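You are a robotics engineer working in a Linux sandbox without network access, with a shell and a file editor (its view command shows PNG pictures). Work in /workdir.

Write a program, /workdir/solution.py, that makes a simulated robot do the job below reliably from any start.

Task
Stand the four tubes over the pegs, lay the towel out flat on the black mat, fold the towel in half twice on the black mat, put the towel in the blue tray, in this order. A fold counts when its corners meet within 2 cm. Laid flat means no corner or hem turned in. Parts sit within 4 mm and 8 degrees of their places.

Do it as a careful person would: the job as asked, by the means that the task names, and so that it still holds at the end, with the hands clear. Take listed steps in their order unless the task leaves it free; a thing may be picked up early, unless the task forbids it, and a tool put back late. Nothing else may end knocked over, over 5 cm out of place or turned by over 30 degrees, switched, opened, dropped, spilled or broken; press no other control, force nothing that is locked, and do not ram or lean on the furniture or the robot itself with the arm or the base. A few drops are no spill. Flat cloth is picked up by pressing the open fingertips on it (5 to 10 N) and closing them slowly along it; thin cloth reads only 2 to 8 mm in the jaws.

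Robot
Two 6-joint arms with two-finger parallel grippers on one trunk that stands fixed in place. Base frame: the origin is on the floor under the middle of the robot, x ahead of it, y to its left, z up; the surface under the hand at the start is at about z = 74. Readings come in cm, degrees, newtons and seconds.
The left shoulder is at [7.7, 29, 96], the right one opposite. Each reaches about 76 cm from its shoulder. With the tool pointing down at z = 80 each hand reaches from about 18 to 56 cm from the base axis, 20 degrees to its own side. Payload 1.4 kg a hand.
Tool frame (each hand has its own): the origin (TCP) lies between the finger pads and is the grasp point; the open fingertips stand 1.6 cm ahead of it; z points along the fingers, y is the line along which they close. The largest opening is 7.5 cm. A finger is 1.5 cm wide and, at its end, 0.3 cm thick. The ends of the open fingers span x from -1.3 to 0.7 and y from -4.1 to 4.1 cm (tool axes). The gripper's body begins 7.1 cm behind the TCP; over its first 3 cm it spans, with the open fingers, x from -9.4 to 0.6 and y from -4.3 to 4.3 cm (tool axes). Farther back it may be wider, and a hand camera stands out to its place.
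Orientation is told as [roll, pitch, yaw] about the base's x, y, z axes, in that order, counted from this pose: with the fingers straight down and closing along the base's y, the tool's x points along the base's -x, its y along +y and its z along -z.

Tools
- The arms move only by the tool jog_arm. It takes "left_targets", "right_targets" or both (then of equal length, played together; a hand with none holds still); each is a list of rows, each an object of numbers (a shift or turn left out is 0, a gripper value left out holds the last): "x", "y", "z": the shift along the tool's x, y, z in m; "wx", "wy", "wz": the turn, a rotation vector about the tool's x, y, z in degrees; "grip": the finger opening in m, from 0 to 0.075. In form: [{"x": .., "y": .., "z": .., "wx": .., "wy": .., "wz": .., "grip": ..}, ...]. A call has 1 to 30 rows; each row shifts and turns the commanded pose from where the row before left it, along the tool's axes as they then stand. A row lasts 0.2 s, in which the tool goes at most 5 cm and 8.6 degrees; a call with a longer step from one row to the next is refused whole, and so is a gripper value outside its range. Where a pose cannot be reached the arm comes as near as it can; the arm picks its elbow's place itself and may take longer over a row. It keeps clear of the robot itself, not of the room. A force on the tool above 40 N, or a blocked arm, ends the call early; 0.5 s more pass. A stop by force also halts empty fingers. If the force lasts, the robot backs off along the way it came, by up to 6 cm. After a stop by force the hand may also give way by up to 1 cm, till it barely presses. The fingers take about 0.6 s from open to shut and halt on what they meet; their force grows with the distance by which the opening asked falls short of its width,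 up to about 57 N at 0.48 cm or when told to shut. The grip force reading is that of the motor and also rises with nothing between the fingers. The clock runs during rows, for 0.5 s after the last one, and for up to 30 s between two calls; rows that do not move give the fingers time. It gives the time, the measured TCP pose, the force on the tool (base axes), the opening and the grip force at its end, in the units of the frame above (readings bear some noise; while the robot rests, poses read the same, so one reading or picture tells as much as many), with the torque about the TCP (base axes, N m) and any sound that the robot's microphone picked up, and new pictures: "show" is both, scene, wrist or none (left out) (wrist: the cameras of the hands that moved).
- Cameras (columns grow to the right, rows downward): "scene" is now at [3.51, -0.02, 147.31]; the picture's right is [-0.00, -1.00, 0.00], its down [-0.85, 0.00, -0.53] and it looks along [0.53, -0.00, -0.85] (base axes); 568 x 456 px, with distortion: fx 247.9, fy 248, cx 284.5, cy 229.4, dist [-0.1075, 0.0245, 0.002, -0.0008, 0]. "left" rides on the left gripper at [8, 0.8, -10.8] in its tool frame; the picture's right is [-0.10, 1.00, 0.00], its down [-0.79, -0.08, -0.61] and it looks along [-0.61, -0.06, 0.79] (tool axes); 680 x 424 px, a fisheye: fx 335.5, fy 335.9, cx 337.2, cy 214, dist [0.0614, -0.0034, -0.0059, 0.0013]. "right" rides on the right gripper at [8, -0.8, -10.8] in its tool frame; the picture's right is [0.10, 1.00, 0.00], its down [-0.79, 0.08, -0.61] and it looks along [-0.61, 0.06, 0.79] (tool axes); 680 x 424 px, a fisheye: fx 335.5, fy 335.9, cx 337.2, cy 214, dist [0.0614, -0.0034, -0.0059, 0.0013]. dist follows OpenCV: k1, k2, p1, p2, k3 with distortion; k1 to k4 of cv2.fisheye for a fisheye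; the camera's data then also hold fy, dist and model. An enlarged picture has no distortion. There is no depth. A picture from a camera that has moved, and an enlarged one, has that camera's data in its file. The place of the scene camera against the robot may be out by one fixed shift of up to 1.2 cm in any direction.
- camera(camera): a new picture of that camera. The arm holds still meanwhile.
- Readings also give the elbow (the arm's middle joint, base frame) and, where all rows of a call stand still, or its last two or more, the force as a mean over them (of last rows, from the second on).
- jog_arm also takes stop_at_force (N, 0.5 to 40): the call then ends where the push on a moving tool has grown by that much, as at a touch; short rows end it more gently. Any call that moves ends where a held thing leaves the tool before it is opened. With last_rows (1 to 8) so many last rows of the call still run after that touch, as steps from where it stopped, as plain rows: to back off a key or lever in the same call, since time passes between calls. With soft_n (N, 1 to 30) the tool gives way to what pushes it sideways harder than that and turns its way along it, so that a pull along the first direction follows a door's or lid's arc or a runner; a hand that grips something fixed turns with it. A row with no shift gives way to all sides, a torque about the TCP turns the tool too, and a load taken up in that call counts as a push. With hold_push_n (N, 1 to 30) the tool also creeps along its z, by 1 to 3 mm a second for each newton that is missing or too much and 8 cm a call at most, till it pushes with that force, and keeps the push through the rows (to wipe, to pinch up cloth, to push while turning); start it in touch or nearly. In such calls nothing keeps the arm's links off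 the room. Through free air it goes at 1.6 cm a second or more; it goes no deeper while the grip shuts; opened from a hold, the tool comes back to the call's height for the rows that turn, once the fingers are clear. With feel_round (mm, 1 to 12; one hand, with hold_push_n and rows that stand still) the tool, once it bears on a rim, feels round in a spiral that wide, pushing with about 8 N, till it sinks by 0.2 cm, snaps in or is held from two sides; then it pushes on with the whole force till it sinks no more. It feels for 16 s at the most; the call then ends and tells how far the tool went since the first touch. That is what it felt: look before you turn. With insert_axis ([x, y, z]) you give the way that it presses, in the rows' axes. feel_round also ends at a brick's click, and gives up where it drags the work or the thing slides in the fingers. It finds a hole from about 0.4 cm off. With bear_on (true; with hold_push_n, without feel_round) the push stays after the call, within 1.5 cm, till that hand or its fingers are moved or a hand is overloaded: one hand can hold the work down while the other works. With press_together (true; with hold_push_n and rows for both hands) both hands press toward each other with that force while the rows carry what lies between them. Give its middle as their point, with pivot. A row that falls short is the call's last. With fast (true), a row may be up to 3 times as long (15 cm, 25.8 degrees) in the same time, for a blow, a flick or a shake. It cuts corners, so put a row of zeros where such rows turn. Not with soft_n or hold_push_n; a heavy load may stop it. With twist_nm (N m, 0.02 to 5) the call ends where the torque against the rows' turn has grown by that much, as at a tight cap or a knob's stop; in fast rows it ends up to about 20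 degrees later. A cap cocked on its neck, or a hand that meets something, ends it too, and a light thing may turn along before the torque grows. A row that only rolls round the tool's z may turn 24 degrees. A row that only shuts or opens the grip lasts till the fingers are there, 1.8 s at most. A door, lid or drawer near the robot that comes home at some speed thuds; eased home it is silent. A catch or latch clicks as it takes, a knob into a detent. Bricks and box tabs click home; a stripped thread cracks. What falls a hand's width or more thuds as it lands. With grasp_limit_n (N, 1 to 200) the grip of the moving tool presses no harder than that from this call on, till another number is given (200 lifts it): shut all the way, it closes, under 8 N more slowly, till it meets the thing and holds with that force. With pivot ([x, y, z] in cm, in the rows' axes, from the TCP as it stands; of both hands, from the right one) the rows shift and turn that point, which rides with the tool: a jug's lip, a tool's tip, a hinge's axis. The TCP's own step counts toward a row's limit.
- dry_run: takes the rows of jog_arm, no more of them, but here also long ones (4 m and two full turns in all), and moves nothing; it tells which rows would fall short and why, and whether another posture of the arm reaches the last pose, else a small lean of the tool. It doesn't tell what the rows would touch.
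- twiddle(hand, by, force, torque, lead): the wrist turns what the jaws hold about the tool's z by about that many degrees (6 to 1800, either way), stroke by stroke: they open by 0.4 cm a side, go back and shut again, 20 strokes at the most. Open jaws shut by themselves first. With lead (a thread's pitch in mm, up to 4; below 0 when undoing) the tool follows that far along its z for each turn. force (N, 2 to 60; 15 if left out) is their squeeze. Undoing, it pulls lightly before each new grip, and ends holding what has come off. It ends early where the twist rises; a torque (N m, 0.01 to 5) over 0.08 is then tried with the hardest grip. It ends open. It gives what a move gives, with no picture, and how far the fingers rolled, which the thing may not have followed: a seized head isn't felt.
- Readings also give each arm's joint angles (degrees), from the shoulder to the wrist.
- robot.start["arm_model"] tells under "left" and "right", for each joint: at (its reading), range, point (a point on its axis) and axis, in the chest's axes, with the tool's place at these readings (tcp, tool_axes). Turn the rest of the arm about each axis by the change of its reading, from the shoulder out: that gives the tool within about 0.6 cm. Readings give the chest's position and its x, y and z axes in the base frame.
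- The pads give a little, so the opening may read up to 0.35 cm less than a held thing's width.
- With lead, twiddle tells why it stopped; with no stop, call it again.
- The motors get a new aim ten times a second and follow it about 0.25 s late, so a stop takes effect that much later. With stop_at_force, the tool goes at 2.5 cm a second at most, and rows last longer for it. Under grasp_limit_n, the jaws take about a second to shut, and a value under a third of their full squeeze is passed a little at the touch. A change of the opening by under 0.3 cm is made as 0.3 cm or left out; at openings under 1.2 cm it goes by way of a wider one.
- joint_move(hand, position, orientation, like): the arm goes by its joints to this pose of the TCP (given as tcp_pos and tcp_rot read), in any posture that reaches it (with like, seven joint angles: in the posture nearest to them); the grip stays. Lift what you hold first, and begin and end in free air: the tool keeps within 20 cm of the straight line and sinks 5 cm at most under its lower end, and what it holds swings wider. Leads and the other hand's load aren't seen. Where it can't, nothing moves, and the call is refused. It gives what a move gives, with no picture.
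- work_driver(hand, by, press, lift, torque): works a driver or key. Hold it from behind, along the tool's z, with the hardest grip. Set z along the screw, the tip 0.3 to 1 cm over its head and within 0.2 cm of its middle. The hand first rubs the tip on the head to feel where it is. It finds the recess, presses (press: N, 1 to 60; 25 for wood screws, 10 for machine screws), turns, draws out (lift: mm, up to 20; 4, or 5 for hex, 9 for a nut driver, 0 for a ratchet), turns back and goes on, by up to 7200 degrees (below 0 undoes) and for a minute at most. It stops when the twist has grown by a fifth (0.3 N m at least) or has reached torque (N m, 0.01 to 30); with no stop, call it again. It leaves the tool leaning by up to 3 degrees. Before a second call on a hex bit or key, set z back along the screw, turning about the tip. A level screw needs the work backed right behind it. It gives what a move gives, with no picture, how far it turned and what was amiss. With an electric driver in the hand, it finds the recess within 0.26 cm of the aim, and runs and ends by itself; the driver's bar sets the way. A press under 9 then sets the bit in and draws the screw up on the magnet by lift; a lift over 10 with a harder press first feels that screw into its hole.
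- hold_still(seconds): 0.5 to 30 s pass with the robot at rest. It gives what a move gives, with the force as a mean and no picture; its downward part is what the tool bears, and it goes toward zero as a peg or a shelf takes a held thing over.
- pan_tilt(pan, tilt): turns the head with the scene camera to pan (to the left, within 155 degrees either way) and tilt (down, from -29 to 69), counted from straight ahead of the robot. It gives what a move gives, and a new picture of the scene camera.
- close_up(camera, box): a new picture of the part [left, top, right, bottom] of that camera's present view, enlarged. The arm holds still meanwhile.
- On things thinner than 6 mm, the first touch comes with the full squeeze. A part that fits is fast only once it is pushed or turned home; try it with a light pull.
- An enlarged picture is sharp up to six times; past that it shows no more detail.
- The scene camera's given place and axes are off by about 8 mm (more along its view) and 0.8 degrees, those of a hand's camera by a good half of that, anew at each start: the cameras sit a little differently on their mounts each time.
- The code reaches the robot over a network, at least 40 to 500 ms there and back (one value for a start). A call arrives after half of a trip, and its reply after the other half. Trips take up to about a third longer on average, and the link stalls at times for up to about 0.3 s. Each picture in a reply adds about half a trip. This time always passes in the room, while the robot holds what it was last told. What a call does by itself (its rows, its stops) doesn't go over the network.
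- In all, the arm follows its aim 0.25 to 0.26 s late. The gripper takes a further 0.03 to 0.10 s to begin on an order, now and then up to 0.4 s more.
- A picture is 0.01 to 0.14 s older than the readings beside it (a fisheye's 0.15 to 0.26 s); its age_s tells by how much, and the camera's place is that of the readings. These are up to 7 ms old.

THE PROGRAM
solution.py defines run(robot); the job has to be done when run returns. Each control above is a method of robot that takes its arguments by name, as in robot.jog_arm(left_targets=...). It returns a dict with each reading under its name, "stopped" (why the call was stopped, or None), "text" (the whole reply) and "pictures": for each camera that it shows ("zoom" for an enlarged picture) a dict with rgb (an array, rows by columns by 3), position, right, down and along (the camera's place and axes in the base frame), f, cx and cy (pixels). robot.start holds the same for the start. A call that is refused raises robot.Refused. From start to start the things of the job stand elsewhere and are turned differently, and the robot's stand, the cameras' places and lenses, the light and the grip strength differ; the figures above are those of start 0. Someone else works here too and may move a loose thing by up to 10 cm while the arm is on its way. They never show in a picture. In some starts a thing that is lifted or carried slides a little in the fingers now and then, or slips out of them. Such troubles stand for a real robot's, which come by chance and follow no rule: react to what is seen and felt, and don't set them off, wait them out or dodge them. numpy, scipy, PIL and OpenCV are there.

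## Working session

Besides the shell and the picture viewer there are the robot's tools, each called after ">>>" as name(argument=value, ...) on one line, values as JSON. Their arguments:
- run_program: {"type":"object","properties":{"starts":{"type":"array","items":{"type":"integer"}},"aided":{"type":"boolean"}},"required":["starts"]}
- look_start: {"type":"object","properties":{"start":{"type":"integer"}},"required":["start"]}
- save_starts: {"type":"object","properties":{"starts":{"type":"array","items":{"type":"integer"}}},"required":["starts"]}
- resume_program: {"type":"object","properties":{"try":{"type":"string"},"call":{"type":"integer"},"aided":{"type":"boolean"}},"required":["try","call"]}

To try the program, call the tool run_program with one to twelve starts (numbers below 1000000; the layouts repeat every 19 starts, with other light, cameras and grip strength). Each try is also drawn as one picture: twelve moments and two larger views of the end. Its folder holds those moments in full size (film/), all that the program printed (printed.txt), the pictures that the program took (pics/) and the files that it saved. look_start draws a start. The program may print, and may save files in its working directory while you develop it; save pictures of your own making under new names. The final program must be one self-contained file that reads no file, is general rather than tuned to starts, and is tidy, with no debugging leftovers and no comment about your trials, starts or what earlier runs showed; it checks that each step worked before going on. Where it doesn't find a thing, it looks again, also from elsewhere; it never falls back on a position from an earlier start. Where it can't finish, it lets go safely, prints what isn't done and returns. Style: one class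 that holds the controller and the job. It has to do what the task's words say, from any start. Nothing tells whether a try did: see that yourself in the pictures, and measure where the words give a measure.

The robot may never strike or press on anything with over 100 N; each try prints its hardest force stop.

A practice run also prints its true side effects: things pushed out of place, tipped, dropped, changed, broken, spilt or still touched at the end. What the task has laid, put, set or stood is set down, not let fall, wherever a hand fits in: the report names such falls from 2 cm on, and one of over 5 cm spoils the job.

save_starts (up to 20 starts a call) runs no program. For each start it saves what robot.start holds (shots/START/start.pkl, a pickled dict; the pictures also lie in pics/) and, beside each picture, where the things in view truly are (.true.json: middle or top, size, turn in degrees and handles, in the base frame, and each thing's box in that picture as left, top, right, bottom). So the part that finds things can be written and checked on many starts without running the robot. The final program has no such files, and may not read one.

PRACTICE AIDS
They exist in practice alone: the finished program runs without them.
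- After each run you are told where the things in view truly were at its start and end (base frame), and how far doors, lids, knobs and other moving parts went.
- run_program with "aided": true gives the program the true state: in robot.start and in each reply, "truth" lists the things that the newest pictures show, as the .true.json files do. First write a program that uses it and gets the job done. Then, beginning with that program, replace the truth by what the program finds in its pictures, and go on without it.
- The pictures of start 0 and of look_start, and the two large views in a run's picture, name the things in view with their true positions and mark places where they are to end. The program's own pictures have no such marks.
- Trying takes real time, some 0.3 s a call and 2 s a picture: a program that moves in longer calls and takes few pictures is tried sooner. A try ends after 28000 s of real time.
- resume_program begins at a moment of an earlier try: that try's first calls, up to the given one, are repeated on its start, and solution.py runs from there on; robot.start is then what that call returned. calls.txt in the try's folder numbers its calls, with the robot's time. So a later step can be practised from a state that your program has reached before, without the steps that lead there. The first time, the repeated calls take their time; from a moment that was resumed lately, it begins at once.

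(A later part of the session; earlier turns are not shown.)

```bash
cd /workdir && cat dev/lib2.py dev/foldlib.py dev/mixin.py dev/build.sh dev/e28.py
```

```text
def tr(j,tag,pic=False,rel=None):
    if pic: j.shot(np.array([[26,-22,74],[26,22,74],[50,-22,90],[50,22,90.]])+[0,j.mat[1],0],'raw'+tag)
    else: j.look('scene')
    C=j.corners_true()[0]; C=C if C is None else C[j.order]-(0 if rel is None else rel)
    j.log('TR',tag,None if C is None else C.round(1).tolist(),[(j.now[h+'_width']) for h in HANDS]); return C
def flat_of(run):
    import re,json
    L=open(f'/workdir/runs/{run}/log.txt').read().split('FLAT'); C=np.array(json.loads(L[1].split('\n')[0]))
    T=np.array(json.loads(re.findall(r'shot \S+ \w+ (\[\[.*\]\]) ',L[0])[-1])); return C,np.linalg.norm(C[:,None]-T,axis=2).argmin(1)
def flipped(j,F,d,tilt,yaw):
    return j.about(2,yaw)@j.turn(tilt*np.cross(d,UP))@F
def scoop_plan(j,h,c,d,c2,yaw,tilts=range(20,51,10),tilts2=range(0,51,10)):
    flip,lean,t1,t2=j.every((90,-90),range(-40,41,10),tilts,tilts2)
    R=lambda t:Rotation.from_rotvec(t[:,None]*np.cross(d,UP),degrees=True).as_matrix()
    F=j.axes(j.heading(d)+flip,lean); A=R(t1)@F; B=j.about(2,yaw)@R(-t2)@F
    ra=j.room(h,j.at_tip(c+1.5*UP+d,A)); rb=j.room(h,j.at_tip(c2+1.5*UP,B))
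    cost=0.3*np.abs(lean)-0.3*t1-0.3*t2+40*np.maximum(ROOM-np.minimum(ra,rb),0); i=cost.argmin()
    j.log('SCOOP',h,flip[i],'lean',lean[i],'tilts',t1[i],t2[i],'rooms',ra[i].round(1),rb[i].round(1))
    return F[i],t1[i],t2[i]
def scoop(j,h,c,d,F,tilt,w=3.5,under=0.8,force=4,out=1.2,rise=0.5):
    A=flipped(j,F,d,tilt,0); n=A[:,1]*np.sign(A[:,1]@d); base=np.r_[c[:2],MAT_Z+0.3*n[2]]
    at=lambda s,z=0,o=w:j.at_tip(base+s*d+z*UP+o/2*n,A)
    j.sweep({h:at(-out,7)},grip=w); j.move(h,at(-out,1.2),step=2.5); j.settle(h,within=0.25,tries=3)
    j.move(h,at(-out),step=0.7); j.follow({h:[j.goal[h]]},press=force); T=lambda p:((j.pose(h)[0]-p[0])@np.c_[d,np.cross(UP,d),UP]).round(2)
    a=T(at(-out)); j.look(h,[170,40,510,260])
    j.follow({h:[j.joints_for(h,at(s)) for s in np.linspace(-out,under,6)[1:]]},press=force); b=T(at(under)); j.look(h,[170,40,510,260])
    ws=np.r_[np.arange(w-0.5,0.8,-0.5),0,0]; P=[at(under+rise*(w-o)/2*n@d,rise*(w-o)/2*n[2],o) for o in np.maximum(ws,0.4)]
    j.follow({h:[j.joints_for(h,p) for p in P]},{h:ws}); j.tabs[h]=None
    j.log('SHUT',a,b,T(P[-1]),j.now[h+'_width'],j.now[h+'_gripper_force']); j.look(h,[170,40,510,260]); return j.tip(h)
def flip_over(j,h,start,end,d,F,t1,t2,yaw,bulge=6,pics=1,ref=None,lift=1.0):
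    way=end-start; L=j.length(way)
    Q=[(start+s*way+lift*z*L*UP+bulge*np.interp(s,[0,.3,.75,1],[0,1,1,0])*AHEAD,flipped(j,F,d,t1-(t1+t2)*u,yaw*u)) for s,z,u in ((0.1,0.15,0.1),(0.3,0.34,0.35),(0.5,0.41,0.55),(0.75,0.28,0.85),(0.94,0.1,1),(1,0,1))]
    if pics: j.lead_tips({h:Q[:3]},2); tr(j,'top',1,j.tip(h)); j.lead_tips({h:Q[3:]},2)
    else: j.lead_tips({h:Q},2)
    j.settle(h); j.log('TIP',j.tip(h)-end); tr(j,'end',pics,ref); j.look(h,[170,40,510,260])
def slip_out(j,h,out,w=2.0):
    p,F=j.aim(h); j.grip({h:w}); j.tabs.pop(h,None)
    j.move(h,(p+1.5*out-0.8*F[:,2],F),(p+3*out-2.5*F[:,2],F),step=1); j.move(h,(p+3*out-2.5*F[:,2]+6*UP,F)); j.park(h)
BOX=[230,70,450,220]
def pinch6(j,holds,force=10,pics=0):
    above=lambda z:{h:j.at_tip(H['tip']+z*UP,H['frame']) for h,H in holds.items()}; w=max(H['opening'] for H in holds.values())
    j.sweep(above(7),grip=w); j.glide({h:[p] for h,p in above(1.4).items()},step=2.5); j.settle(*holds,within=0.25,tries=3)
    j.glide({h:[p] for h,p in above(0).items()},step=0.7); j.follow({h:[j.goal[h]] for h in holds},press=force)
    ws=np.r_[np.arange(w-0.33,0.8,-0.33),0,0]
    for part in (np.array_split(ws,3) if pics else [ws]):
        if pics: j.look('left',BOX)
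        try: j.send({h:[j.sent[h]]*len(part) for h in holds},dict.fromkeys(holds,part))
        except Blocked: j.log('SHUT alarm'); j.grip(dict.fromkeys(holds,part[-1]))
    j.tabs.update({h:H['tab'] for h,H in holds.items()})
    for h,H in holds.items(): j.log('SHUT',j.tip(h)-H['tip'],j.now[h+'_width'],j.now[h+'_gripper_force'])
    j.glide({h:[j.at_tip(j.tip(h)+2*UP,H['frame'])] for h,H in holds.items()},step=1.5)
    if pics: j.look('left',BOX)
def fold1(j,C,inset=1.5,deep=2.5,w=3.5,tilt=30,short=1.8,low=0.8,pics=1,shape=FOLD,wipe=0.8):
    near,far=C[:2],C[2:]; toward,along=j.unit((near-far).sum(0)),j.unit(far[1]-far[0])
    holds={h:j.hold(h,c+(deep-1.3)*toward+inset*SIDE[h]*along,toward,opening=w) for h,c in zip(HANDS,far)}
    pinch6(j,holds,pics=pics); rel=np.r_[C[:2],C[:2]]; tr(j,'lift',0,np.array([j.tip(h) for h in HANDS*2]))
    apart=j.length(holds['left']['tip']-holds['right']['tip'])*j.unit(near[0]-near[1]); ways={}
    for h,H in holds.items():
        way=near.mean(0)+SIDE[h]*apart/2-short*toward-H['tip']
        ways[h]=[(H['tip']+s*way+max(z*j.length(way),low+0.5)*UP,j.turn(t*tilt*np.cross(UP,j.unit(way)))@H['frame']) for s,z,t in shape]
    if pics: j.lead_tips({h:W[:3] for h,W in ways.items()},2); j.look('left',BOX); j.lead_tips({h:W[3:] for h,W in ways.items()},2)
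    else: j.lead_tips(ways,2)
    j.settle(*holds); tr(j,'end',0,rel); j.log('TIP',[j.tip(h)-c for h,c in zip(HANDS,near)],[j.pose(h)[1][:,2] for h in HANDS]); p=j.aim('left')
    if pics: j.look('left',BOX); j.grip(dict.fromkeys(HANDS,1.5)); j.look('left',BOX); tr(j,'open',0,rel)
    j.let_go(dict.fromkeys(HANDS,toward),wipe); tr(j,'wiped',0,rel); j.see_towel(tag='fold1')
    if pics: j.sweep({'left':(p[0]+3*UP+3*toward,p[1])},grip=7); j.look('left',[200,40,480,230]); j.park('left')
def plan2(j,h,c,c2,offs=(45,30,15),t1s=(10,20)):
    along=j.unit(c2-c); sgn=np.sign(along[1]); ahead=np.cross(along,UP)*sgn
    off,flip,lean,t1,t2,slack=j.every(offs,(90,-90),range(-40,51,10),t1s,range(-20,51,10),(0,15,30))
    hd=j.heading(along)-sgn*off; d=j.level(hd); yaw=sgn*(2*off-slack)
    R=lambda t:Rotation.from_rotvec(t[:,None]*np.cross(d,UP),degrees=True).as_matrix()
    F=j.axes(hd+flip,lean); A=R(t1)@F; B=j.about(2,yaw)@R(-t2)@F
    ra=j.room(h,j.at_tip(c+0.6*UP+0.5*j.unit(ahead+along),A)); rb=j.room(h,j.at_tip(c2+1.3*UP+j.unit(ahead-along)*1.8,B))
    cost=0.3*np.abs(lean)+0.3*abs(t1-20)-0.3*t2+40*np.maximum(0.8-np.minimum(ra,rb),0)+0.3*slack+0.6*(45-off); i=cost.argmin()
    j.log('SCOOP',f'{h} {off[i]} {flip[i]:3d} L{lean[i]:3d} t{t1[i]}/{t2[i]:2d} s{slack[i]:2d} r{ra[i]:.1f}/{rb[i]:.1f}')
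    return d[i],F[i],t1[i],t2[i],yaw[i]
def scoop2(j,h,c,d,F,tilt,w=3.8,out=1.0,end=1.4,force=2,pics=1):
    A=flipped(j,F,d,tilt,0); n=A[:,1]*np.sign(A[:,1]@d); base=np.r_[c[:2],MAT_Z+0.3*n[2]]
    at=lambda s,z=0,o=w:j.at_tip(base+s*d+z*UP+o/2*n,A)
    j.sweep({h:at(-out,7)},grip=w); j.move(h,at(-out,1.2),step=2.5); j.settle(h,within=0.25,tries=3)
    j.move(h,at(-out),step=0.7); j.follow({h:[j.goal[h]]},press=force); T=lambda p:((j.pose(h)[0]-p[0])@np.c_[d,np.cross(UP,d),UP]).round(2)
    a=T(at(-out))
    if pics: j.look(h,BOX)
    ws=np.r_[np.arange(w-0.4,0.8,-0.4),0,0]; P=[at(-out+(out+end)*(w-o)/(w-0.4),0,o) for o in np.maximum(ws,0.4)]
    j.follow({h:[j.joints_for(h,p) for p in P]},{h:ws},press=force); j.tabs[h]=None
    j.log('SHUT',a,T(P[-1]),j.now[h+'_width'],j.now[h+'_gripper_force'])
    if pics: j.look(h,BOX)
    return j.tip(h)
def hold4(j,hand,c,inward,deep,out,dip,leans=(0,-10,10,-20,20,30)):
    flip,lean=j.every((90,-90),leans); hd=j.heading(inward); U=j.level(hd); w=deep+out
    F=j.turn(dip*np.cross(U,UP))@j.axes(hd+flip,lean)
    tip=np.r_[c[:2],MAT_Z+w/2*np.sin(np.radians(dip))]+(deep-w/2)*U
    room=j.room(hand,j.at_tip(tip,F)); i=np.argmin(0.3*np.abs(lean)-5*j.level(hd+flip)@j.level(j.bearing(hand,c))+40*np.maximum(0.8-room,0))
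    j.log('SCOOP',hand,flip[i],lean[i],room[i].round(1))
    return dict(tip=tip,frame=F[i],room=room[i],opening=w,inward=U,tab=None)
def probe2(j,h,H,force=8):
    pinch6(j,{h:H},force); j.look(h,BOX); j.move(h,j.at_tip(j.tip(h)+3*UP+H['inward'],H['frame'])); j.look(h,BOX); tr(j,'lift',0,j.tip(h))
    j.move(h,j.at_tip(H['tip']+1.2*UP+H['inward'],H['frame']),step=1.5); j.grip({h:2.5}); j.look(h,BOX); j.move(h,j.at_tip(j.tip(h)+8*UP,H['frame'])); j.park(h)

def ridge(j,h,spot,inward,deep=2.5):
    H=hold4(j,h,spot,inward,deep,1.0,1.5)
    above=lambda z:j.at_tip(H['tip']+z*UP,H['frame'])
    j.sweep({h:above(7)},grip=H['opening']); j.move(h,above(1.4),step=2.5); j.settle(h,within=0.25,tries=3); j.move(h,above(0),step=0.7); j.follow({h:[j.goal[h]]},press=10)
    ws=np.r_[np.arange(H['opening']-0.33,0.8,-0.33),0,0]
    try: j.send({h:[j.sent[h]]*len(ws)},{h:ws})
    except Blocked: j.log('SHUT alarm'); j.grip({h:0})
    j.log('SHUT',j.tip(h)-H['tip'],j.now[h+'_width']); p=j.tip(h); p[2]=MAT_Z
    j.move(h,j.at_tip(p+0.5*UP,H['frame']),step=1); j.grip({h:3}); j.move(h,j.at_tip(p+4*UP,H['frame']),step=2); j.look(h,BOX); j.move(h,j.at_tip(p+8*UP,H['frame'])); j.park(h)
def fold2(j,h,start,end,a=3,deep=3.3,bulge=5,short=2.6,tilt=10,wipe=1.0,dip=2,pics=1):
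    along=j.unit(end-start); ahead=np.cross(UP,along)*SIDE[h]
    H=hold4(j,h,start+a*ahead,along,deep,1.0,dip,leans=(10,0,20,30)); pinch6(j,{h:H},8,0); j.look(h,BOX); tr(j,'lift',0,j.tip(h))
    way=end+a*ahead-short*along-H['tip']; way[2]=0; L=j.length(way)
    P=[(H['tip']+s*way+max(z*L,1.4)*UP+bulge*np.interp(s,[0,.3,.75,1],[0,1,1,0])*ahead,j.turn(t*tilt*np.cross(UP,along))@H['frame']) for s,z,t in FOLD]
    j.lead_tips({h:P},2); j.settle(h); j.log('TIP',j.tip(h)-end); tr(j,'end',0,end); j.look(h,BOX)
    j.grip({h:1.5}); tr(j,'open',0,end); j.look(h,BOX)
    j.let_go({h:along},wipe); tr(j,'wiped',0,end); j.see_towel(tag='fold2')
def pinch7(j,holds,force=8,sweep=1.0,lift=2):
    above=lambda z,s=0:{h:j.at_tip(H['tip']+z*UP+s*H['inward'],H['frame']) for h,H in holds.items()}; w=max(H['opening'] for H in holds.values())
    j.sweep(above(7),grip=w); j.glide({h:[p] for h,p in above(1.4).items()},step=2.5); j.settle(*holds,within=0.25,tries=3)
    j.glide({h:[p] for h,p in above(0).items()},step=0.7); j.follow({h:[j.goal[h]] for h in holds},press=force)
    T=lambda h:((j.tip(h)-holds[h]['tip'])@np.c_[holds[h]['inward'],np.cross(UP,holds[h]['inward']),UP]).round(2); a={h:T(h) for h in holds}
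    ws=np.r_[np.arange(w-0.33,0.8,-0.33),0,0]
    try: j.follow({h:[j.joints_for(h,above(0,sweep*(w-max(x,0.3))/2)[h]) for x in ws] for h in holds},dict.fromkeys(holds,ws),press=force)
    except Blocked: j.log('SHUT alarm'); j.grip(dict.fromkeys(holds,0))
    j.tabs.update({h:H['tab'] for h,H in holds.items()})
    for h,H in holds.items(): j.log('SHUT',a[h],T(h),(w-.3)/2,j.now[h+'_width'],j.now[h+'_gripper_force'])
    if lift: j.glide({h:[j.at_tip(j.tip(h)+lift*UP,H['frame'])] for h,H in holds.items()},step=1.5)
def creases(j,plan):
    P=plan['grid'][plan['cloth']]; out=[]
    for s in (1,-1):
        Q=P[P[:,1]*s>(P[:,1]*s).max()-3]; x=np.percentile(Q[:,0],98); Q=P[abs(P[:,0]-x+1.2)<0.4]; out.append(np.r_[x,Q[np.argmax(Q[:,1]*s),1],MAT_Z])
    return out
def cone(j,h,a,b,ref,elev=25,yaw=0,inset=1.2,deep=2.4,slack=0.5,step=2,pics=1,short=2.4,stages=((20,40,60),(80,100),(120,140),(160,180))):
    along=j.unit(b-a); ahead=np.cross(along,UP)*np.sign(along[1]); H=hold4(j,h,a-inset*ahead,along,deep,0.8,2,leans=(20,10,30,0)); pinch7(j,{h:H},lift=0); tr(j,'shut',0,ref)
    s=np.r_[j.tip(h)[:2],MAT_Z]; e=b-inset*ahead-short*along; M=(a+b)/2; R=j.length(s-M)-slack; up=-np.cos(np.radians(elev))*ahead+np.sin(np.radians(elev))*UP
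    def at(t):
        c,sn=np.cos(np.radians(t)),np.sin(np.radians(t)); p=(s+e)/2+c*(s-e)/2+sn*(R*up+inset*ahead); p[2]=max(p[2],MAT_Z+1.4)
        return p,j.about(2,yaw*sn*np.sign(along[1]))@H['frame']
    for ts in stages:
        j.lead_tips({h:[at(t) for t in ts]},step)
        if pics: tr(j,str(ts[-1]),1,ref)
    j.settle(h); j.log('TIP',j.tip(h)-e); j.grip({h:1.5}); j.tabs.pop(h); j.move(h,(j.aim(h)[0]+8*UP,j.aim(h)[1])); j.park(h); tr(j,'open',0,ref); j.see_towel()

def pin2(j,h,spot,other,force=15,z=0.3):
    heading,lean=j.every(j.bearing(h,spot)+np.arange(-90,91,15),range(-10,21,10))
    frames,cost=j.axes(heading,lean),0.3*np.abs(lean)+0.1*np.abs(heading-heading.mean())
    i,room=j.best(h,[spot,spot+8*UP],frames,cost,other); F=frames[i]; j.log('SCOOP pin',heading[i].round(),lean[i],room.round(1))
    j.sweep({h:j.at_tip(spot+7*UP,F)},grip=0); j.move(h,j.at_tip(spot+2*UP,F),step=2.5); j.settle(h)
    j.move(h,j.at_tip(spot+z*UP,F),step=0.7); j.follow({h:[j.goal[h]]},press=force); j.log('DOWN pin',j.tip(h)-spot)
def shut(j,holds,force,share=0):
    above=lambda z:{h:j.at_tip(H['tip']+z*UP,H['frame']) for h,H in holds.items()}; w=max(H['opening'] for H in holds.values())
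    j.sweep(above(7),grip=w); j.glide({h:[p] for h,p in above(1.4).items()},step=2.5); j.settle(*holds,within=0.25,tries=3)
    j.glide({h:[p] for h,p in above(0).items()},step=0.7); j.follow({h:[j.goal[h]] for h in holds},press=force); a={h:j.tip(h)-H['tip'] for h,H in holds.items()}
    ws=np.r_[np.arange(w-0.33,0.8,-0.33),0,0]
    aims={}
    for h,H in holds.items():
        (p,F),pts,spins=j.chain(h,j.goal[h]); J=np.cross(spins,p+F@FINGERTIP-pts)[3:5,:2]; dq=np.zeros(6); dq[3:5]=np.degrees(np.linalg.solve(J.T,H['inward'][:2]))
        lead=np.where(np.abs(dq)>0.5,np.sign(dq)*FRICTION-j.lead[h],0)*(share>0)
        aims[h]=[j.sent[h]+lead+dq*share*(w-max(x,0.3))/2 for x in ws]; j.lead[h]=j.lead[h]+lead; j.goal[h]=j.goal[h]+dq*share*(w-.3)/2
    try: j.send(aims,dict.fromkeys(holds,ws))
    except Blocked: j.log('SHUT alarm'); j.grip(dict.fromkeys(holds,0))
    j.tabs.update({h:H['tab'] for h,H in holds.items()})
    for h,H in holds.items(): j.log('SHUT',(w-.3)/2,a[h],j.tip(h)-H['tip'],j.now[h+'_width'],j.now[h+'_gripper_force'])
def fold2b(j,start,end,ref,a=3,deep=3.8,out=0.8,dip=3,force=10,pin=15,where=17,bulge=5,short=3.6,tilt=20,wipe=1.0,h='right'):
    along=j.unit(end-start); ahead=np.cross(UP,along)*SIDE[h]; o=OTHER[h]
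    H=hold4(j,h,start+a*ahead,along,deep,out,dip,leans=(10,0,20,30))
    if pin: pin2(j,o,start+where*along+a*ahead,j.at_tip(H['tip'],H['frame']),pin); tr(j,'pin',0,ref)
    shut(j,{h:H},force); tr(j,'shut',0,ref); j.log('TIP',j.tip(h)-start); p=np.r_[j.tip(h)[:2],MAT_Z]
    if pin: j.log('DOWN pin',j.tip(o)-(start+where*along+a*ahead)); j.unpin(o)
    j.move(h,j.at_tip(p+2.5*UP+along,H['frame']),step=1.5); j.look(h,BOX); tr(j,'lift',0,j.tip(h))
    way=end+a*ahead-short*along-p; way[2]=0; L=j.length(way)
    P=[(p+s*way+max(z*L,1.4)*UP+bulge*np.interp(s,[0,.3,.75,1],[0,1,1,0])*ahead,j.turn(t*tilt*np.cross(UP,along))@H['frame']) for s,z,t in FOLD]
    j.lead_tips({h:P},2); j.settle(h); j.log('TIP',j.tip(h)-end,j.pose(h)[1][:,2]); tr(j,'end',0,end); j.look(h,BOX)
    j.let_go({h:along},wipe); tr(j,'wiped',0,end); j.see_towel(tag='fold2')
def flip2(j,start,end,ref,a=2.2,deep=4.2,out=0.8,dip=4.5,force=10,where=27,bulge=5,extra=0.7,tilt=20,h='right',shape=FOLD):
    along=j.unit(end-start); ahead=np.cross(UP,along)*SIDE[h]; o=OTHER[h]
    H=hold4(j,h,start+a*ahead,along,deep,out,dip,leans=(10,0,20,30))
    pin2(j,o,start+where*along+a*ahead,j.at_tip(H['tip'],H['frame']),12)
    shut(j,{h:H},force); p=np.r_[j.tip(h)[:2],MAT_Z]; tab=(p-start)@along+extra; j.log('TIP',j.tip(h)-start)
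    j.move(h,j.at_tip(p+1.5*UP+0.7*along,H['frame']),step=1); j.unpin(o); j.look(h,BOX); tr(j,'lift',0,j.tip(h))
< truncated lines 181-224 >
...:2.5}); j.tabs.pop(h); j.move(h,(q+3*UP,F),step=1); j.move(h,(q+8*UP,F))
    j.sweep({h:j.easy(h,tray+18*UP,j.axes(0,0),j.axes(0,0))},grip=7.5); j.call('hold_still',seconds=0.5); j.look(h,[120,0,560,330]); trd(j,'end',A); j.park(h)
def tr(j,tag,pic=False,rel=None):
    if pic: j.shot(np.array([[26,-22,74],[26,22,74],[50,-22,90],[50,22,90.]])+[0,j.mat[1],0],'raw'+tag)
    else: j.look('scene')
    C=j.corners_true()[0]; C=C if C is None else C[j.order]-(0 if rel is None else rel)
    j.log('TR',tag,None if C is None else C.round(1).tolist(),[(j.now[h+'_width'],j.now[h+'_gripper_force']) for h in HANDS]); return C
def flat_of(run):
    import re,json
    L=open(f'/workdir/runs/{run}/log.txt').read().split('FLAT'); C=np.array(json.loads(L[1].split('\n')[0]))
    T=np.array(json.loads(re.findall(r'shot \S+ \w+ (\[\[.*\]\]) ',L[0])[-1])); return C,np.linalg.norm(C[:,None]-T,axis=2).argmin(1)
def drag(j,hand,spot,shift,force=3,z=0.3,lean=0,opening=0,head=None):
    hd=j.bearing(hand,spot) if head is None else head
    F=j.easy(hand,spot,j.axes(hd,lean),j.axes(hd,lean))[1]; spot=np.r_[spot[:2],MAT_Z]
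    j.sweep({hand:j.at_tip(spot+7*UP,F)},grip=opening); j.move(hand,j.at_tip(spot+2.5*UP,F)); j.settle(hand)
    j.move(hand,j.at_tip(spot+z*UP,F),step=0.7); j.follow({hand:[j.goal[hand]]},press=force); a=j.tip(hand)
    j.follow({hand:[j.joints_for(hand,j.at_tip(spot+z*UP+s*shift,F)) for s in np.linspace(0,1,6)[1:]]},press=force); b=j.tip(hand)
    j.log('DRAG',hand,a-spot,b-a,np.array(j.now[hand+'_contact_force']))
    j.move(hand,j.at_tip(b+3*UP,F),step=1); j.move(hand,j.at_tip(b+7*UP,F))
def pinch2(j,holds,force=10,wait=3):
    above=lambda z:{h:j.at_tip(H['tip']+z*UP,H['frame']) for h,H in holds.items()}
    j.sweep(above(7),grip=max(H['opening'] for H in holds.values())); j.glide({h:[p] for h,p in above(1.4).items()},step=2.5); j.settle(*holds,within=0.25,tries=3)
    j.glide({h:[p] for h,p in above(0).items()},step=0.7); j.follow({h:[j.goal[h]] for h in holds},press=force)
    W=lambda:[(j.now[h+'_width'],j.now[h+'_gripper_force']) for h in holds]
    for h,H in holds.items(): j.log('DOWN',j.tip(h)-H['tip'])
    j.squeeze(holds,7.5); j.grip(dict.fromkeys(holds,0)); a=W(); j.squeeze(holds,200); b=W(); j.call('hold_still',seconds=1); j.log('WIDTHS',a,b,W())
    j.tabs.update({h:H['tab'] for h,H in holds.items()})
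    for h,H in holds.items(): j.log('SHUT',j.tip(h)-H['tip'])
    j.glide({h:[j.at_tip(j.tip(h)+2*UP,H['frame'])] for h,H in holds.items()},step=1.5)
def fold2(j,h,start,end,a=4,bulge=0,bite=1.9,opening=4.2,short=2.8,tilt=10,pin=True,shape=FOLD,wipe=1.1,pics=1,lift=1.0,step=2):
    along=j.unit(end-start); ahead=np.cross(UP,along)*SIDE[h]; o=OTHER[h]
    H=j.hold(h,start+a*ahead+bite*along,along,opening=opening)
    if pin: j.pin(o,start+0.7*(end-start)+6*ahead,j.at_tip(H['tip'],H['frame']))
    pinch2(j,{h:H}); rel=lambda:j.tip(h)
    if pin: j.unpin(o)
    tr(j,'lift',0,j.tip(h)); j.look(h,[240,110,440,235])
    way=end+a*ahead-short*along-H['tip']; L=j.length(way)
    P=[(H['tip']+s*way+max(lift*z*L,1.6)*UP+bulge*np.interp(s,[0,.3,.75,1],[0,1,1,0])*ahead,j.turn(t*tilt*np.cross(UP,along))@H['frame']) for s,z,t in shape]
    if pics:
        j.lead_tips({h:P[:3]},step); tr(j,'top',1,j.tip(h)); j.lead_tips({h:P[3:-1]},step); tr(j,'low',1,j.tip(h)); j.lead_tips({h:P[-1:]},step)
    else: j.lead_tips({h:P},step)
    j.settle(h); tr(j,'end',0,j.tip(h)); j.log('TIP',j.tip(h)-end); tr(j,'end',0,end); j.look(h,[240,110,440,235])
    j.grip({h:1.5}); tr(j,'open',0,end); j.look(h,[240,110,440,235])
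    j.let_go({h:along},wipe); tr(j,'wiped',0,end); j.see_towel(tag='fold2')
def hold3(j,hand,edge,inward,deep=2.2,out=0.9,dip=7,offs=(0,-10,10),other=None):
    off,flip,lean=j.every(offs,(90,-90),range(-30,61,10)); hd=j.heading(inward)+off; U=j.level(hd); w=deep+out
    F=Rotation.from_rotvec(dip*np.cross(U,UP),degrees=True).as_matrix()@j.axes(hd+flip,lean)
    tips=np.r_[edge[:2],MAT_Z+w/2*np.sin(np.radians(dip))]+(deep-w/2)*U
    cost=0.3*np.abs(lean)+0.4*np.abs(off)-5*j.level(hd+flip)@j.level(j.bearing(hand,edge))
    i,room=j.best(hand,[tips,tips+7*UP],F,cost,other)
    return dict(tip=tips[i],frame=F[i],room=room,opening=w,inward=U[i],tab=None)
def pinch3(j,holds,force=7,sweep=1.0):
    above=lambda z:{h:j.at_tip(H['tip']+z*UP,H['frame']) for h,H in holds.items()}; w=max(H['opening'] for H in holds.values())
    j.sweep(above(7),grip=w); j.glide({h:[p] for h,p in above(1.8).items()},step=2.5); j.settle(*holds,within=0.25,tries=3)
    j.glide({h:[p] for h,p in above(0).items()},step=0.7); j.follow({h:[j.goal[h]] for h in holds},press=force)
    for h,H in holds.items(): j.log('DOWN',j.tip(h)-H['tip'])
    ws=np.r_[np.arange(w-0.35,0.8,-0.35),0,0,0]
    j.follow({h:[j.joints_for(h,j.at_tip(H['tip']+sweep*(w-max(x,0.5))/2*H['inward'],H['frame'])) for x in ws] for h,H in holds.items()},dict.fromkeys(holds,ws),press=force)
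    j.tabs.update({h:H['tab'] for h,H in holds.items()})
    for h,H in holds.items(): j.log('SHUT',j.tip(h)-H['tip'],(w-.5)/2,j.now[h+'_width'],j.now[h+'_gripper_force']); H['tip']=H['tip']+sweep*(w-.5)/2*H['inward']
    j.glide({h:[j.at_tip(j.tip(h)+2*UP,H['frame'])] for h,H in holds.items()},step=1.5)
def fold3(j,h,start,end,a=2.5,bulge=5,deep=2.6,dip=7,force=7,sweep=1.0,short=3,tilt=10,pin=True,shape=FOLD,wipe=1.1,step=2,stop=0):
    along=j.unit(end-start); ahead=np.cross(UP,along)*SIDE[h]; o=OTHER[h]
    H=hold3(j,h,start+a*ahead,along,deep,dip=dip)
    if pin: j.pin(o,start+0.7*(end-start)+6*ahead,j.at_tip(H['tip'],H['frame']))
    pinch3(j,{h:H},force,sweep)
    if pin: j.unpin(o)
    tr(j,'lift',0,j.tip(h)); j.look(h,[240,110,440,235])
    if stop: return
    way=end+a*ahead-short*along-H['tip']; way[2]=0; L=j.length(way)
    P=[(H['tip']+s*way+max(z*L,1.4)*UP+bulge*np.interp(s,[0,.3,.75,1],[0,1,1,0])*ahead,j.turn(t*tilt*np.cross(UP,along))@H['frame']) for s,z,t in shape]
    j.lead_tips({h:P},step)
    j.settle(h); j.log('TIP',j.tip(h)-end); tr(j,'end',0,end); j.look(h,[240,110,440,235])
    j.grip({h:1.5}); tr(j,'open',0,end)
    j.let_go({h:along},wipe); tr(j,'wiped',0,end); j.see_towel(tag='fold2')
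def pinch4(j,h,edge,inward,deep,out,rise,force=10,still=1.0,cap=15):
    H=hold3(j,h,edge,inward,deep,out,dip=0); U=H['inward']; w0=deep+out; inner=np.r_[edge[:2],MAT_Z]+deep*U
    def at(w,z=0):
        dip=min(np.degrees(np.arcsin(min(rise/max(w,.01),1))),cap); F=j.turn(dip*np.cross(U,UP))@H['frame']; w=max(w,0.5)
        return j.at_tip(inner-(w/2+(1-still)*(w0-w)/2)*U+(z+w/2*np.sin(np.radians(dip)))*UP,F)
    j.sweep({h:at(w0,7)},grip=w0); j.move(h,at(w0,1.8),step=2.5); j.settle(h,within=0.2,tries=3); j.move(h,at(w0,0),step=0.7); j.follow({h:[j.goal[h]]},press=force)
    T=lambda p:(j.tip(h)-p[0]-p[1]@FINGERTIP)@np.c_[U,UP]
    a=T(at(w0)); ws=np.r_[np.arange(w0-0.33,0.8,-0.33),0,0,0]
    j.follow({h:[j.joints_for(h,at(w)) for w in ws]},{h:ws},press=force); j.log('SHUT',a,T(at(0)),j.now[h+'_width'],j.now[h+'_gripper_force'])
    j.tabs[h]=None; H['tip']=np.r_[j.tip(h)[:2],MAT_Z]; j.move(h,j.at_tip(j.tip(h)+2*UP,H['frame']),step=1.5); return H
def probe(j,h,H):
    j.move(h,j.at_tip(H['tip']+5*UP+H['inward'],H['frame'])); j.look(h,[220,90,460,250]); tr(j,'lift',0,j.tip(h))
    j.move(h,j.at_tip(H['tip']+1.2*UP,H['frame']),step=1.5); j.let_go({h:-H['inward']},0.6)
def creases(j,plan):
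    P=plan['grid'][plan['cloth']]; out=[]
    for s in (1,-1):
        Q=P[P[:,1]*s>(P[:,1]*s).max()-3]; x=np.percentile(Q[:,0],98); Q=P[abs(P[:,0]-x+1.2)<0.4]; out.append(np.r_[x,Q[np.argmax(Q[:,1]*s),1],MAT_Z])
    return out
def pinch5(j,holds,force=8):
    above=lambda z:{h:j.at_tip(H['tip']+z*UP,H['frame']) for h,H in holds.items()}; w=max(H['opening'] for H in holds.values()); F=lambda:[np.array(j.now[h+'_contact_force']) for h in holds]
    j.sweep(above(7),grip=w); j.glide({h:[p] for h,p in above(1.4).items()},step=2.5); j.settle(*holds,within=0.25,tries=3); a=F()
    j.glide({h:[p] for h,p in above(0).items()},step=0.7); b=F(); j.follow({h:[j.goal[h]] for h in holds},press=force); j.log('DOWN',[j.tip(h)-H['tip'] for h,H in holds.items()],a,b,F())
    ws=np.r_[np.arange(w-0.33,0.8,-0.33),0,0]; j.send({h:[j.sent[h]]*len(ws) for h in holds},dict.fromkeys(holds,ws))
    j.tabs.update({h:H['tab'] for h,H in holds.items()})
    for h,H in holds.items(): j.log('SHUT',j.tip(h)-H['tip'],j.now[h+'_width'],j.now[h+'_gripper_force'],F())
    j.glide({h:[j.at_tip(j.tip(h)+2*UP,H['frame'])] for h,H in holds.items()},step=1.5)
def foldC(j,h,a,b,ref,inset=1.3,bulge=-6,lift=1,step=2,when=(0,.3,.75,1),shape=FOLD):
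    along=j.unit(b-a); H=hold3(j,h,a-inset*AHEAD,along,2.6,0.8,dip=2); pinch5(j,{h:H}); way=b-inset*AHEAD-2.2*along-H['tip']; way[2]=0; L=j.length(way); j.look(h,[220,90,460,250])
    Q=[(H['tip']+s*way+max(lift*z*L,1.4)*UP+bulge*np.interp(s,when,[0,1,1,0])*AHEAD,j.turn(t*10*np.cross(UP,along))@H['frame']) for s,z,t in shape]
    j.lead_tips({h:Q[:3]},step); tr(j,'top',1,ref); j.lead_tips({h:Q[3:4]},step); tr(j,'low',1,ref); j.lead_tips({h:Q[4:]},step); tr(j,'end',1,ref); j.let_go({h:along},1.1); tr(j,'wiped',0,ref); j.see_towel()

import pickle, time, sys, os
np.set_printoptions(precision=2, suppress=True, linewidth=200)
class Dev(Job):
    def __init__(self, robot):
        super().__init__(robot); self.calls = 0; self.t0 = time.time(); self.logf = open('log.txt', 'w'); self.tag = ''
        os.makedirs('v', exist_ok=True)
    def log(self, *a):
        print(f"[{self.calls} t={self.now.get('t')} rt={time.time()-self.t0:.0f}]", *a, file=self.logf, flush=True)
    def call(self, tool, **kw):
        r = super().call(tool, **kw); self.calls += 1
        known = ('left_', 'right_', 'chest', 'head pan', 'left joints', 'right joints')
        odd = {k: v for k, v in r.items() if not k.startswith(known) and k not in ('t', 'text', 'pictures', 'truth', 'taken', 'stops so far') and v}
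        if odd: self.log('ODD', tool, odd)
        return r
    def look(self, camera, box=None):
        v = super().look(camera, box)
        d = {k: x for k, x in v.items() if k != 'rgb'}; d['truth'] = self.now.get('truth'); d['mat'] = self.mat; d['gain'] = self.gains[camera]
        d['hands'] = {h: self.pose(h) for h in HANDS}; d['widths'] = {h: self.now.get(h + '_width') for h in HANDS}
        name = f'v/{self.calls:04d}_{camera}' + ('' if box is None else '_z')
        pickle.dump(d, open(name + '.pkl', 'wb')); cv2.imwrite(name + '.png', np.round(v['rgb'] / d['gain'])[:, :, ::-1].astype(np.uint8)); self.last = v['name'] = name
        return v
    def say(self, h, tag=''):
        p, R = self.pose(h); g, G = self.aim(h)
        self.log(tag, h, 'tip', self.tip(h), 'err', p - g, 'z', R[:, 2], 'x', R[:, 0], 'F', np.array(self.now[h + '_contact_force']), 'w', self.now[h + '_width'], 'g', self.now[h + '_gripper_force'])
    def save(self, name):
        d = {k: v for k, v in self.__dict__.items() if k not in ('robot', 'logf', 't0', 'nudges')}
        pickle.dump(d, open(f'state_{name}.pkl', 'wb')); self.log('SAVED', name)
    def restore(self, run, name):
        self.__dict__.update(pickle.load(open(f'/workdir/runs/{run}/state_{name}.pkl', 'rb')))
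        self.now.update(self.robot.start)
        if isinstance(self.obstacles, dict): self.obstacles = list(self.obstacles.values())
    def truth(self, name):
        return [t for t in (self.now.get('truth') or []) if t['name'] == name]
    def cal(self, p):
        T = np.array(self.mat_true)
        return (np.asarray(p, float) - T) @ self.turn([0, 0, self.mat[2]]).T + [self.mat[0], self.mat[1], MAT_Z]
    def corners_true(self):
        t = self.truth('towel')
        if self.truth('black mat'): self.mat_true = self.truth('black mat')[0]['top']
        return (self.cal(t[0]['own_corners']), t[0]['lies_open']) if t else (None, None)
    def note(self, tag):
        c, o = self.corners_true()
        self.log('shot', self.last, tag, '[[]]' if c is None else c.round(1).tolist(), o or 0, None if c is None else np.linalg.norm(c - np.roll(c, -1, 0), axis=1))
    def shot(self, pts, tag):
        v = self.close_look(self.overview, pts); self.note(tag); return v
    def hang(self):
        w = super().hang(); self.log('MARK hung', w); return w
    def trail(self, hand):
        self.log('TRAIL', hand, self.now[hand + '_width']); super().trail(hand)
    def put_down(self):
        self.log('BLOCKED', sys.exc_info()[1]); super().put_down()
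    def see_towel(self, z=MAT_Z + 0.3, tag=None):
        plan = super().see_towel(z); self.note(tag or self.tag or 'see')
        self.log('corners', round(plan['area']), [(c['tip'][:2].round(1).tolist(), round(c['doubt'], 1), round(c['missing'], 1)) for c in plan['corners']])
        return plan
    def pinch(self, holds, **kw):
        ok = super().pinch(holds, **kw)
        for h in holds: self.say(h, f'PINCH {ok} room {holds[h]["room"]:.1f} at {holds[h]["tip"]}')
        return ok
    @property
    def no(self): return int(os.getcwd().split('start')[-1])
    @property
    def run_no(self): return int(os.getcwd().split('/')[-1][:3])
    def true_scene(self):
        self.look('scene'); self.corners_true(); self.see_tubes()
    def see_tubes(self):
        b = super().see_tubes(); self.log('BENCH', b['covered'], len(b['pegs']), [t[:2].round(1).tolist() for t in b['tubes']]); return b
    def move_tube(self, hand, tube, peg, height, A, B):
        self.log('PLAN', tube, peg, height, 'lean', round(np.degrees(np.arcsin(-A[2, 0]))), 'heads', [round(float(self.heading(F[:, 1]) - 90)) for F in (A, B)], 'rooms', self.room(hand, (tube + height * UP, A)).round(1), self.room(hand, (peg + height * UP, B)).round(1))
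        super().move_tube(hand, tube, peg, height, A, B)
    def review_tube(self, hand, view):
        a = self.tube; super().review_tube(hand, view); self.log('REVIEW', a[0], self.tube[0] - a[0], self.tube[1] - a[1], 'foot', self.held_tube(hand)[0], 'err', self.pose(hand)[0] - self.aim(hand)[0])
    def fit_peg(self, view, foot, *a):
        g = super().fit_peg(view, foot, *a)
        if a: self.log('PEG', g if g is None else g - foot)
        return g
    def fit_tube(self, view, foot, axis=UP, doubt=(1, 1, .01, .01, .01)):
        g = super().fit_tube(view, foot, axis, doubt)
        if doubt[2] == 0.5: self.log('TUBE', g and (g[0] - foot, g[2]))
        return g
def run(robot):
    j = Dev(robot)
    try: main(j)
    except Exception as e:
        import traceback; j.log('CRASH', traceback.format_exc()); print('CRASH', repr(e)[:80])
#!/bin/bash
# usage: build.sh experiment.py
cd /workdir; cat src/*.py dev/mixin.py $1 > solution.py; python3 -m py_compile solution.py; rm -rf __pycache__
def main(j):
    j.calibrate(); j.true_scene(); j.save('cal')
    C=j.spread_towel(); j.log('FLAT',C.round(1).tolist()); j.save('flat')
    j.tag='fold1'
    ok=j.fold_first(C); plan=j.see_towel(); j.save('fold1')
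    if ok:
        j.tag='fold2'; j.fold_second(C[0],C[1]); j.see_towel(); j.save('fold2')
```

```bash
cd /workdir && sed -n 178,226p dev/lib2.py; cat dev/e42.py | tail -15; cat dev/off.py dev/story.py dev/fshow.sh dev/sub.py
```

```text
    pin2(j,o,start+where*along+a*ahead,j.at_tip(H['tip'],H['frame']),12)
    shut(j,{h:H},force); p=np.r_[j.tip(h)[:2],MAT_Z]; tab=(p-start)@along+extra; j.log('TIP',j.tip(h)-start)
    j.move(h,j.at_tip(p+1.5*UP+0.7*along,H['frame']),step=1); j.unpin(o); j.look(h,BOX); tr(j,'lift',0,j.tip(h))
    way=end+((p-start)@ahead)*ahead-tab*along-p; way[2]=0; L=j.length(way)
    P=[(p+s*way+max(z*L,1.4)*UP+bulge*np.interp(s,[0,.3,.75,1],[0,1,1,0])*ahead,j.turn(t*tilt*np.cross(UP,along))@H['frame']) for s,z,t in shape]
    j.lead_tips({h:P},2); j.settle(h); j.log('TIP',j.tip(h)-end); tr(j,'end',0,end); j.tabs.pop(h); return p+way,along,ahead
def strokes(j,h,base,out,pts,step=1):
    F=j.aim(h)[1]; j.lead_tips({h:[(base+s*out+z*UP,F) for s,z in pts]},step)
def iron(j,h,spot,out,w=6,dip=3,force=10,share=0.5,z=0.6):
    flip,lean=j.every((90,-90),range(-20,31,10)); hd=j.heading(out); F=j.turn(dip*np.cross(out,UP))@j.axes(hd+flip,lean); spot=np.r_[spot[:2],MAT_Z+z]
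    i,room=j.best(h,[spot,spot+3*out,spot+7*UP],F,np.abs(lean)); F=F[i]; n=F[:,1]*np.sign(F[:,1]@out)
    j.sweep({h:j.at_tip(spot+7*UP,F)},grip=1.0); j.move(h,j.at_tip(spot+2.5*UP,F),step=2.5); j.settle(h); j.move(h,j.at_tip(spot,F),step=0.7); j.follow({h:[j.goal[h]]},press=force); a=j.tip(h)-spot
    ws=np.arange(1.5,w+.1,0.5); lead=j.sent[h]-j.goal[h]; Q=[j.joints_for(h,j.at_tip(spot+share*(x-1)/2*n,F)) for x in ws]; j.send({h:[q+lead for q in Q]},{h:ws}); j.goal[h]=Q[-1]
    j.log('DRAG',room.round(1),a,j.tip(h)-spot,(w-1)/2,j.pose(h)[1][:,1]); j.look(h,[170,40,510,260]); p=j.tip(h)
    j.move(h,j.at_tip(p+2*UP,F),step=1); j.move(h,j.at_tip(p+7*UP,F))
def trd(j,tag,ref):
    j.look('scene'); C=j.corners_true()[0]
    if C is None: j.look('left'); C=j.corners_true()[0]
    if C is None: return j.log('TR',tag,None)
    C=C[j.order]; j.log('TR',tag,C[0].round(1).tolist(),(C-C[0]-(ref-ref[0]))[[2,3,1]].round(1).tolist(),'pair',np.linalg.norm(C[:,None]-C,axis=2).max().round(2),j.now['left_width'])
def to_tray(j,A,edge='roll',deep=3.0,out=1.0,dip=7,force=8,t2=45,pin=0,pics=1):
    T=j.truth('blue tray')[0]; tray=j.cal(T['centre']); tray[2]=74.4; yaw=T['yaw']+90; h='left'
    plan=j.see_towel(); P=plan['grid'][plan['cloth']]; lo,hi=np.percentile(P,(1,99),axis=0); mid=(lo+hi)/2
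    inward,size=(LEFT,16.75) if edge=='roll' else (-AHEAD,12.75); Q=P[abs((P-mid)@np.cross(UP,inward))<1]; c=Q[np.argmin(Q@inward)]
    H=hold4(j,h,c,inward,deep,out,dip,leans=(0,-10,10,-20,20,30)); shut(j,{h:H},force); trd(j,'shut',A); j.look(h,BOX)
    p=np.r_[j.tip(h)[:2],MAT_Z]; L=size-2.3; F=j.turn(-dip*np.cross(inward,UP))@H['frame']
    j.lead_tips({h:[(p+s*L*inward+z*L*UP,F) for s,z in ((0.05,0.25),(0.3,0.65),(0.7,1),(0.9,1.3))]},2); trd(j,'up',A)
    if pics: j.shot(j.tip(h)+np.array([[-12,-12,0],[12,12,-20],[-12,12,-20],[12,-12,0.]]),'raw')
    R=j.about(2,yaw); d=R@inward; E=tray-(size/2-2.3+0.7)*d; G=lambda t:j.turn(t*np.cross(d,UP))@R@F
    j.lead_tips({h:[(E+(L+1.5)*d+(L+5)*UP,G(0.2*t2))]}); j.call('hold_still',seconds=0.7)
    j.lead_tips({h:[(E+s*L*d+(z*L+0.0)*UP,G(t*t2)) for s,z,t in ((1.05,1.05,0.3),(0.62,0.66,0.6),(0.3,0.35,0.9),(0.1,0.17,1),(0,0.08,1))]},2); j.log('TIP',j.tip(h)-E,j.pose(h)[1][:,2]); trd(j,'down',A)
    q,F=j.aim(h); j.grip({h:2.5}); j.tabs.pop(h); j.move(h,(q-3*F[:,2],F),step=1); j.move(h,(q-3*F[:,2]+6*UP,F))
    j.sweep({h:j.easy(h,tray+18*UP,j.axes(0,0),j.axes(0,0))},grip=7.5); j.call('hold_still',seconds=0.5); j.look(h,[120,0,560,330]); trd(j,'end',A); j.park(h)
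def draw_tray(j,A,deep=2.6,out=0.9,dip=7,force=6,pin=0,high=6,pics=1,tilt=0,share=0):
    T=j.truth('blue tray')[0]; tray=j.cal(T['centre']); tray[2]=74.4; yaw=T['yaw']+90; h='left'
    plan=j.see_towel(); P=plan['grid'][plan['cloth']]; lo,hi=np.percentile(P,(1,99),axis=0); mid=(lo+hi)/2; mid[2]=MAT_Z
    inward=-LEFT; Q=P[abs((P-mid)@AHEAD)<1]; c=Q[np.argmin(Q@inward)]
    H=hold4(j,h,c,inward,deep,out,dip,leans=(0,-10,10,-20,20,30))
    if pin: pin2(j,'right',mid-5.5*LEFT-2.5*AHEAD,j.at_tip(H['tip'],H['frame']),pin,0.6)
    if tilt: F=j.turn(-dip*np.cross(inward,UP))@H['frame']; scoop(j,h,c,inward,F,tilt,under=2.2,force=2,rise=0); G=flipped(j,F,inward,tilt,0)
    else: shut(j,{h:H},force,share); G=F=H['frame']
    trd(j,'shut',A); j.look(h,BOX); p=np.r_[j.tip(h)[:2],MAT_Z]; j.move(h,j.at_tip(p+1.8*UP,G),step=1)
    if pin: j.unpin('right')
    R=j.about(2,yaw); d=R@LEFT; E=tray+7.2*d; E0=tray-11*d
    j.lead_tips({h:[(p+3*LEFT+high*0.7*UP,G),(E0-4*d+high*UP,R@G)]},2); trd(j,'rim',A)
    j.lead_tips({h:[(E0+8*d+high*UP,R@G),(E-2*d+high*0.8*UP,R@F),(E+1.3*UP,R@F)]},2); j.log('TIP',j.tip(h)-E,j.pose(h)[1][:,2]); trd(j,'down',A)
    q,F=j.aim(h); j.grip({h:2.5}); j.tabs.pop(h); j.move(h,(q+3*UP,F),step=1); j.move(h,(q+8*UP,F))
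    j.sweep({h:j.easy(h,tray+18*UP,j.axes(0,0),j.axes(0,0))},grip=7.5); j.call('hold_still',seconds=0.5); j.look(h,[120,0,560,330]); trd(j,'end',A); j.park(h)
    if tilt: F=j.turn(-dip*np.cross(inward,UP))@H['frame']; scoop(j,h,c,inward,F,tilt,under=2.2,force=2,rise=0); G=flipped(j,F,inward,tilt,0)
    else: shut(j,{h:H},force); G=F=H['frame']
    trd(j,'shut',A); j.look(h,BOX); p=np.r_[j.tip(h)[:2],MAT_Z]; j.move(h,j.at_tip(p+1.8*UP,G),step=1)
    if pin: j.unpin('right')
    R=j.about(2,yaw); d=R@LEFT; E=tray+7.2*d; E0=tray-11*d
    j.lead_tips({h:[(p+3*LEFT+high*0.7*UP,G),(E0-4*d+high*UP,R@G)]},2); trd(j,'rim',A)
    j.lead_tips({h:[(E0+8*d+high*UP,R@G),(E-2*d+high*0.8*UP,R@F),(E+1.3*UP,R@F)]},2); j.log('TIP',j.tip(h)-E,j.pose(h)[1][:,2]); trd(j,'down',A)
    q,F=j.aim(h); j.grip({h:2.5}); j.tabs.pop(h); j.move(h,(q+3*UP,F),step=1); j.move(h,(q+8*UP,F))
    j.sweep({h:j.easy(h,tray+18*UP,j.axes(0,0),j.axes(0,0))},grip=7.5); j.call('hold_still',seconds=0.5); j.look(h,[120,0,560,330]); trd(j,'end',A); j.park(h)
def main(j):
    run='065_start45'; j.restore(run,'fold1'); C,j.order=flat_of(run); A=tr(j,'start'); B=A.copy(); B[:,2]=MAT_Z; h='left'
    base,along,ahead=flip2(j,B[0],B[1],A,a=1.3,h=h,extra=1.7,shape=((0.1, 0.15, -0.3), (0.3, 0.34, 0), (0.5, 0.38, 0.35), (0.7, 0.25, 0.85), (0.87, 0.09, 1), (1, 0, 1))); end=B[1]
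    j.grip({h:1.5}); strokes(j,h,base,along,((0.2,1.9),(1.5,1.7),(2.5,1.3),(3.8,1.1),(4,4))); strokes(j,h,base,along,((2,10),),3); j.park(h)
    tr(j,'turned',0,end); j.see_towel(tag='fold2'); j.save('fold2'); A=tr(j,'start')
    draw_tray(j,A)
import sys,glob,json,os,pickle; sys.path.insert(0,'/workdir/dev'); os.chdir('/workdir')
from mont import mont
exec(''.join(open(f).read() for f in sorted(glob.glob('src/*.py'))))
np.set_printoptions(precision=2, suppress=True, linewidth=200)
class R_: start={}
def job(run=None,name='cal'):
    j=Job(R_())
    if run: j.__dict__.update(pickle.load(open(f'runs/{run}/state_{name}.pkl','rb')))
    return j
def view(f):
    f=f[:-4] if f.endswith(('.png','.pkl')) else f
    v=pickle.load(open(f+'.pkl','rb')); v['rgb']=cv2.imread(f+'.png')[:,:,::-1].copy(); v['name']=f
    if 'gain' not in v:
        o=sorted(glob.glob(os.path.dirname(f)+'/*_'+v['camera']+'.png'))
        if o:
            w=pickle.load(open(o[0][:-4]+'.pkl','rb')); w['rgb']=cv2.imread(o[0])[:,:,::-1]; v['gain']=GREY/job().own_grey(w)
        else: v['gain']=GREY/np.median(v['rgb'][v['rgb'].max(-1)<110],0)
    v['rgb']=(v['rgb']*v['gain']).astype(np.float32); return v
def truth(i):
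    d={}
    for c in ['scene','left','right']:
        for o in json.load(open(f'/workdir/shots/{i%19}/pics/000_{c}.true.json'))['things']:
            o=dict(o);o.pop('box',None); d[json.dumps(o)]=o
    T={}
    for o in d.values(): T.setdefault(o['name'],[]).append(o)
    return T
def bgr(v): return np.clip(v['rgb'][:,:,::-1],0,255).astype(np.uint8).copy()
def draw_plan(plan,corners=(),true=None,text=''):
    im=bgr(plan)[::-1,::-1].copy(); H,W=im.shape[:2]; P=lambda p: ip((W-1-(p[1]-plan['grid'][0,0,1])/CELL,H-1-(p[0]-plan['grid'][0,0,0])/CELL))
    cv2.drawContours(im,cv2.findContours(plan['cloth'][::-1,::-1].astype(np.uint8),cv2.RETR_LIST,cv2.CHAIN_APPROX_NONE)[0],-1,(0,160,0),1)
    for p in ([] if true is None else true): cv2.circle(im,P(p),4,(255,0,0),1)
    for c in corners:
        cv2.line(im,P(c['tip']),P(c['tip']+5*c['edges'][0]),(0,255,255),2); cv2.line(im,P(c['tip']),P(c['tip']+2.5*c['edges'][1]),(255,255,0),2)
        cv2.putText(im,f"{c['doubt']:.1f}/{c['missing']:.1f}",tuple(np.add(P(c['tip']),(-30,-6)).tolist()),0,0.5,(255,0,255),1)
    cv2.putText(im,text,(3,14),0,0.5,(0,255,255),1); return im
def ip(p): return tuple(int(round(float(x))) for x in p)
import sys,glob,re
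for r in sorted(glob.glob('/workdir/runs/'+sys.argv[1])):
    out=[]
    for l in open(r+'/log.txt'):
        if m:=re.search(r'shot \S+ (\w+) \[\[.*\]\] ([\d.]+)',l):
            if m[1]!='hung': out.append(f"| {m[1]}={m[2]}")
        elif m:=re.search(r'STYLE \((.*?)\) (.*)',l): out.append('S'+m[1].replace(', ','/')+('e' if 'True' in m[2] else ''))
        elif m:=re.search(r'PINCH.* w ([\d.]+)',l): out.append(m[1])
        elif m:=re.search(r'MARK hung ([\d.]+)',l): out.append(f"w{float(m[1]):.0f}")
        elif m:=re.search(r'BLOCKED (.*)',l): out.append('SLIP' if 'left the tool' in m[1] else 'BLOCK:'+m[1][:60])
        elif 'CRASH' in l: out.append('CRASH')
    print(r[-11:],' '.join(out))
#!/bin/bash
# fshow.sh cols width run... : all zoom pictures of runs
cd /workdir; c=$1; w=$2; shift; shift; F=""
for r in "$@"; do F="$F $(ls runs/${r}_*/v/*_z.png)"; echo "== $r"; grep "SCOOP\|TR\|TIP\|WIDTHS\|CRASH\|Error\|ODD\|DOWN\|SHUT\|DRAG\|MOVED\|SAVED" runs/${r}_*/log.txt | cut -d']' -f2- | cut -c1-170 | sed 's/, /,/g'; done
python3 dev/mont.py pics/m.png $c $w $F
def sub(f,a,b):
    s=open(f).read(); assert s.count(a)==1,(f,a,s.count(a)); open(f,'w').write(s.replace(a,b))
def method(f,name,new):
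    s=open(f).read(); a=s.index(f'    def {name}(')
    if s[:a].endswith('    @staticmethod\n'): a-=len('    @staticmethod\n')
    import re
    m=re.search(r'\n\n    (def |@|# ---)',s[a+20:]); b=len(s) if not m else a+20+m.start()+2
    open(f,'w').write(s[:a]+new.strip('\n')+('\n\n' if new.strip() else '')+s[b:])
```

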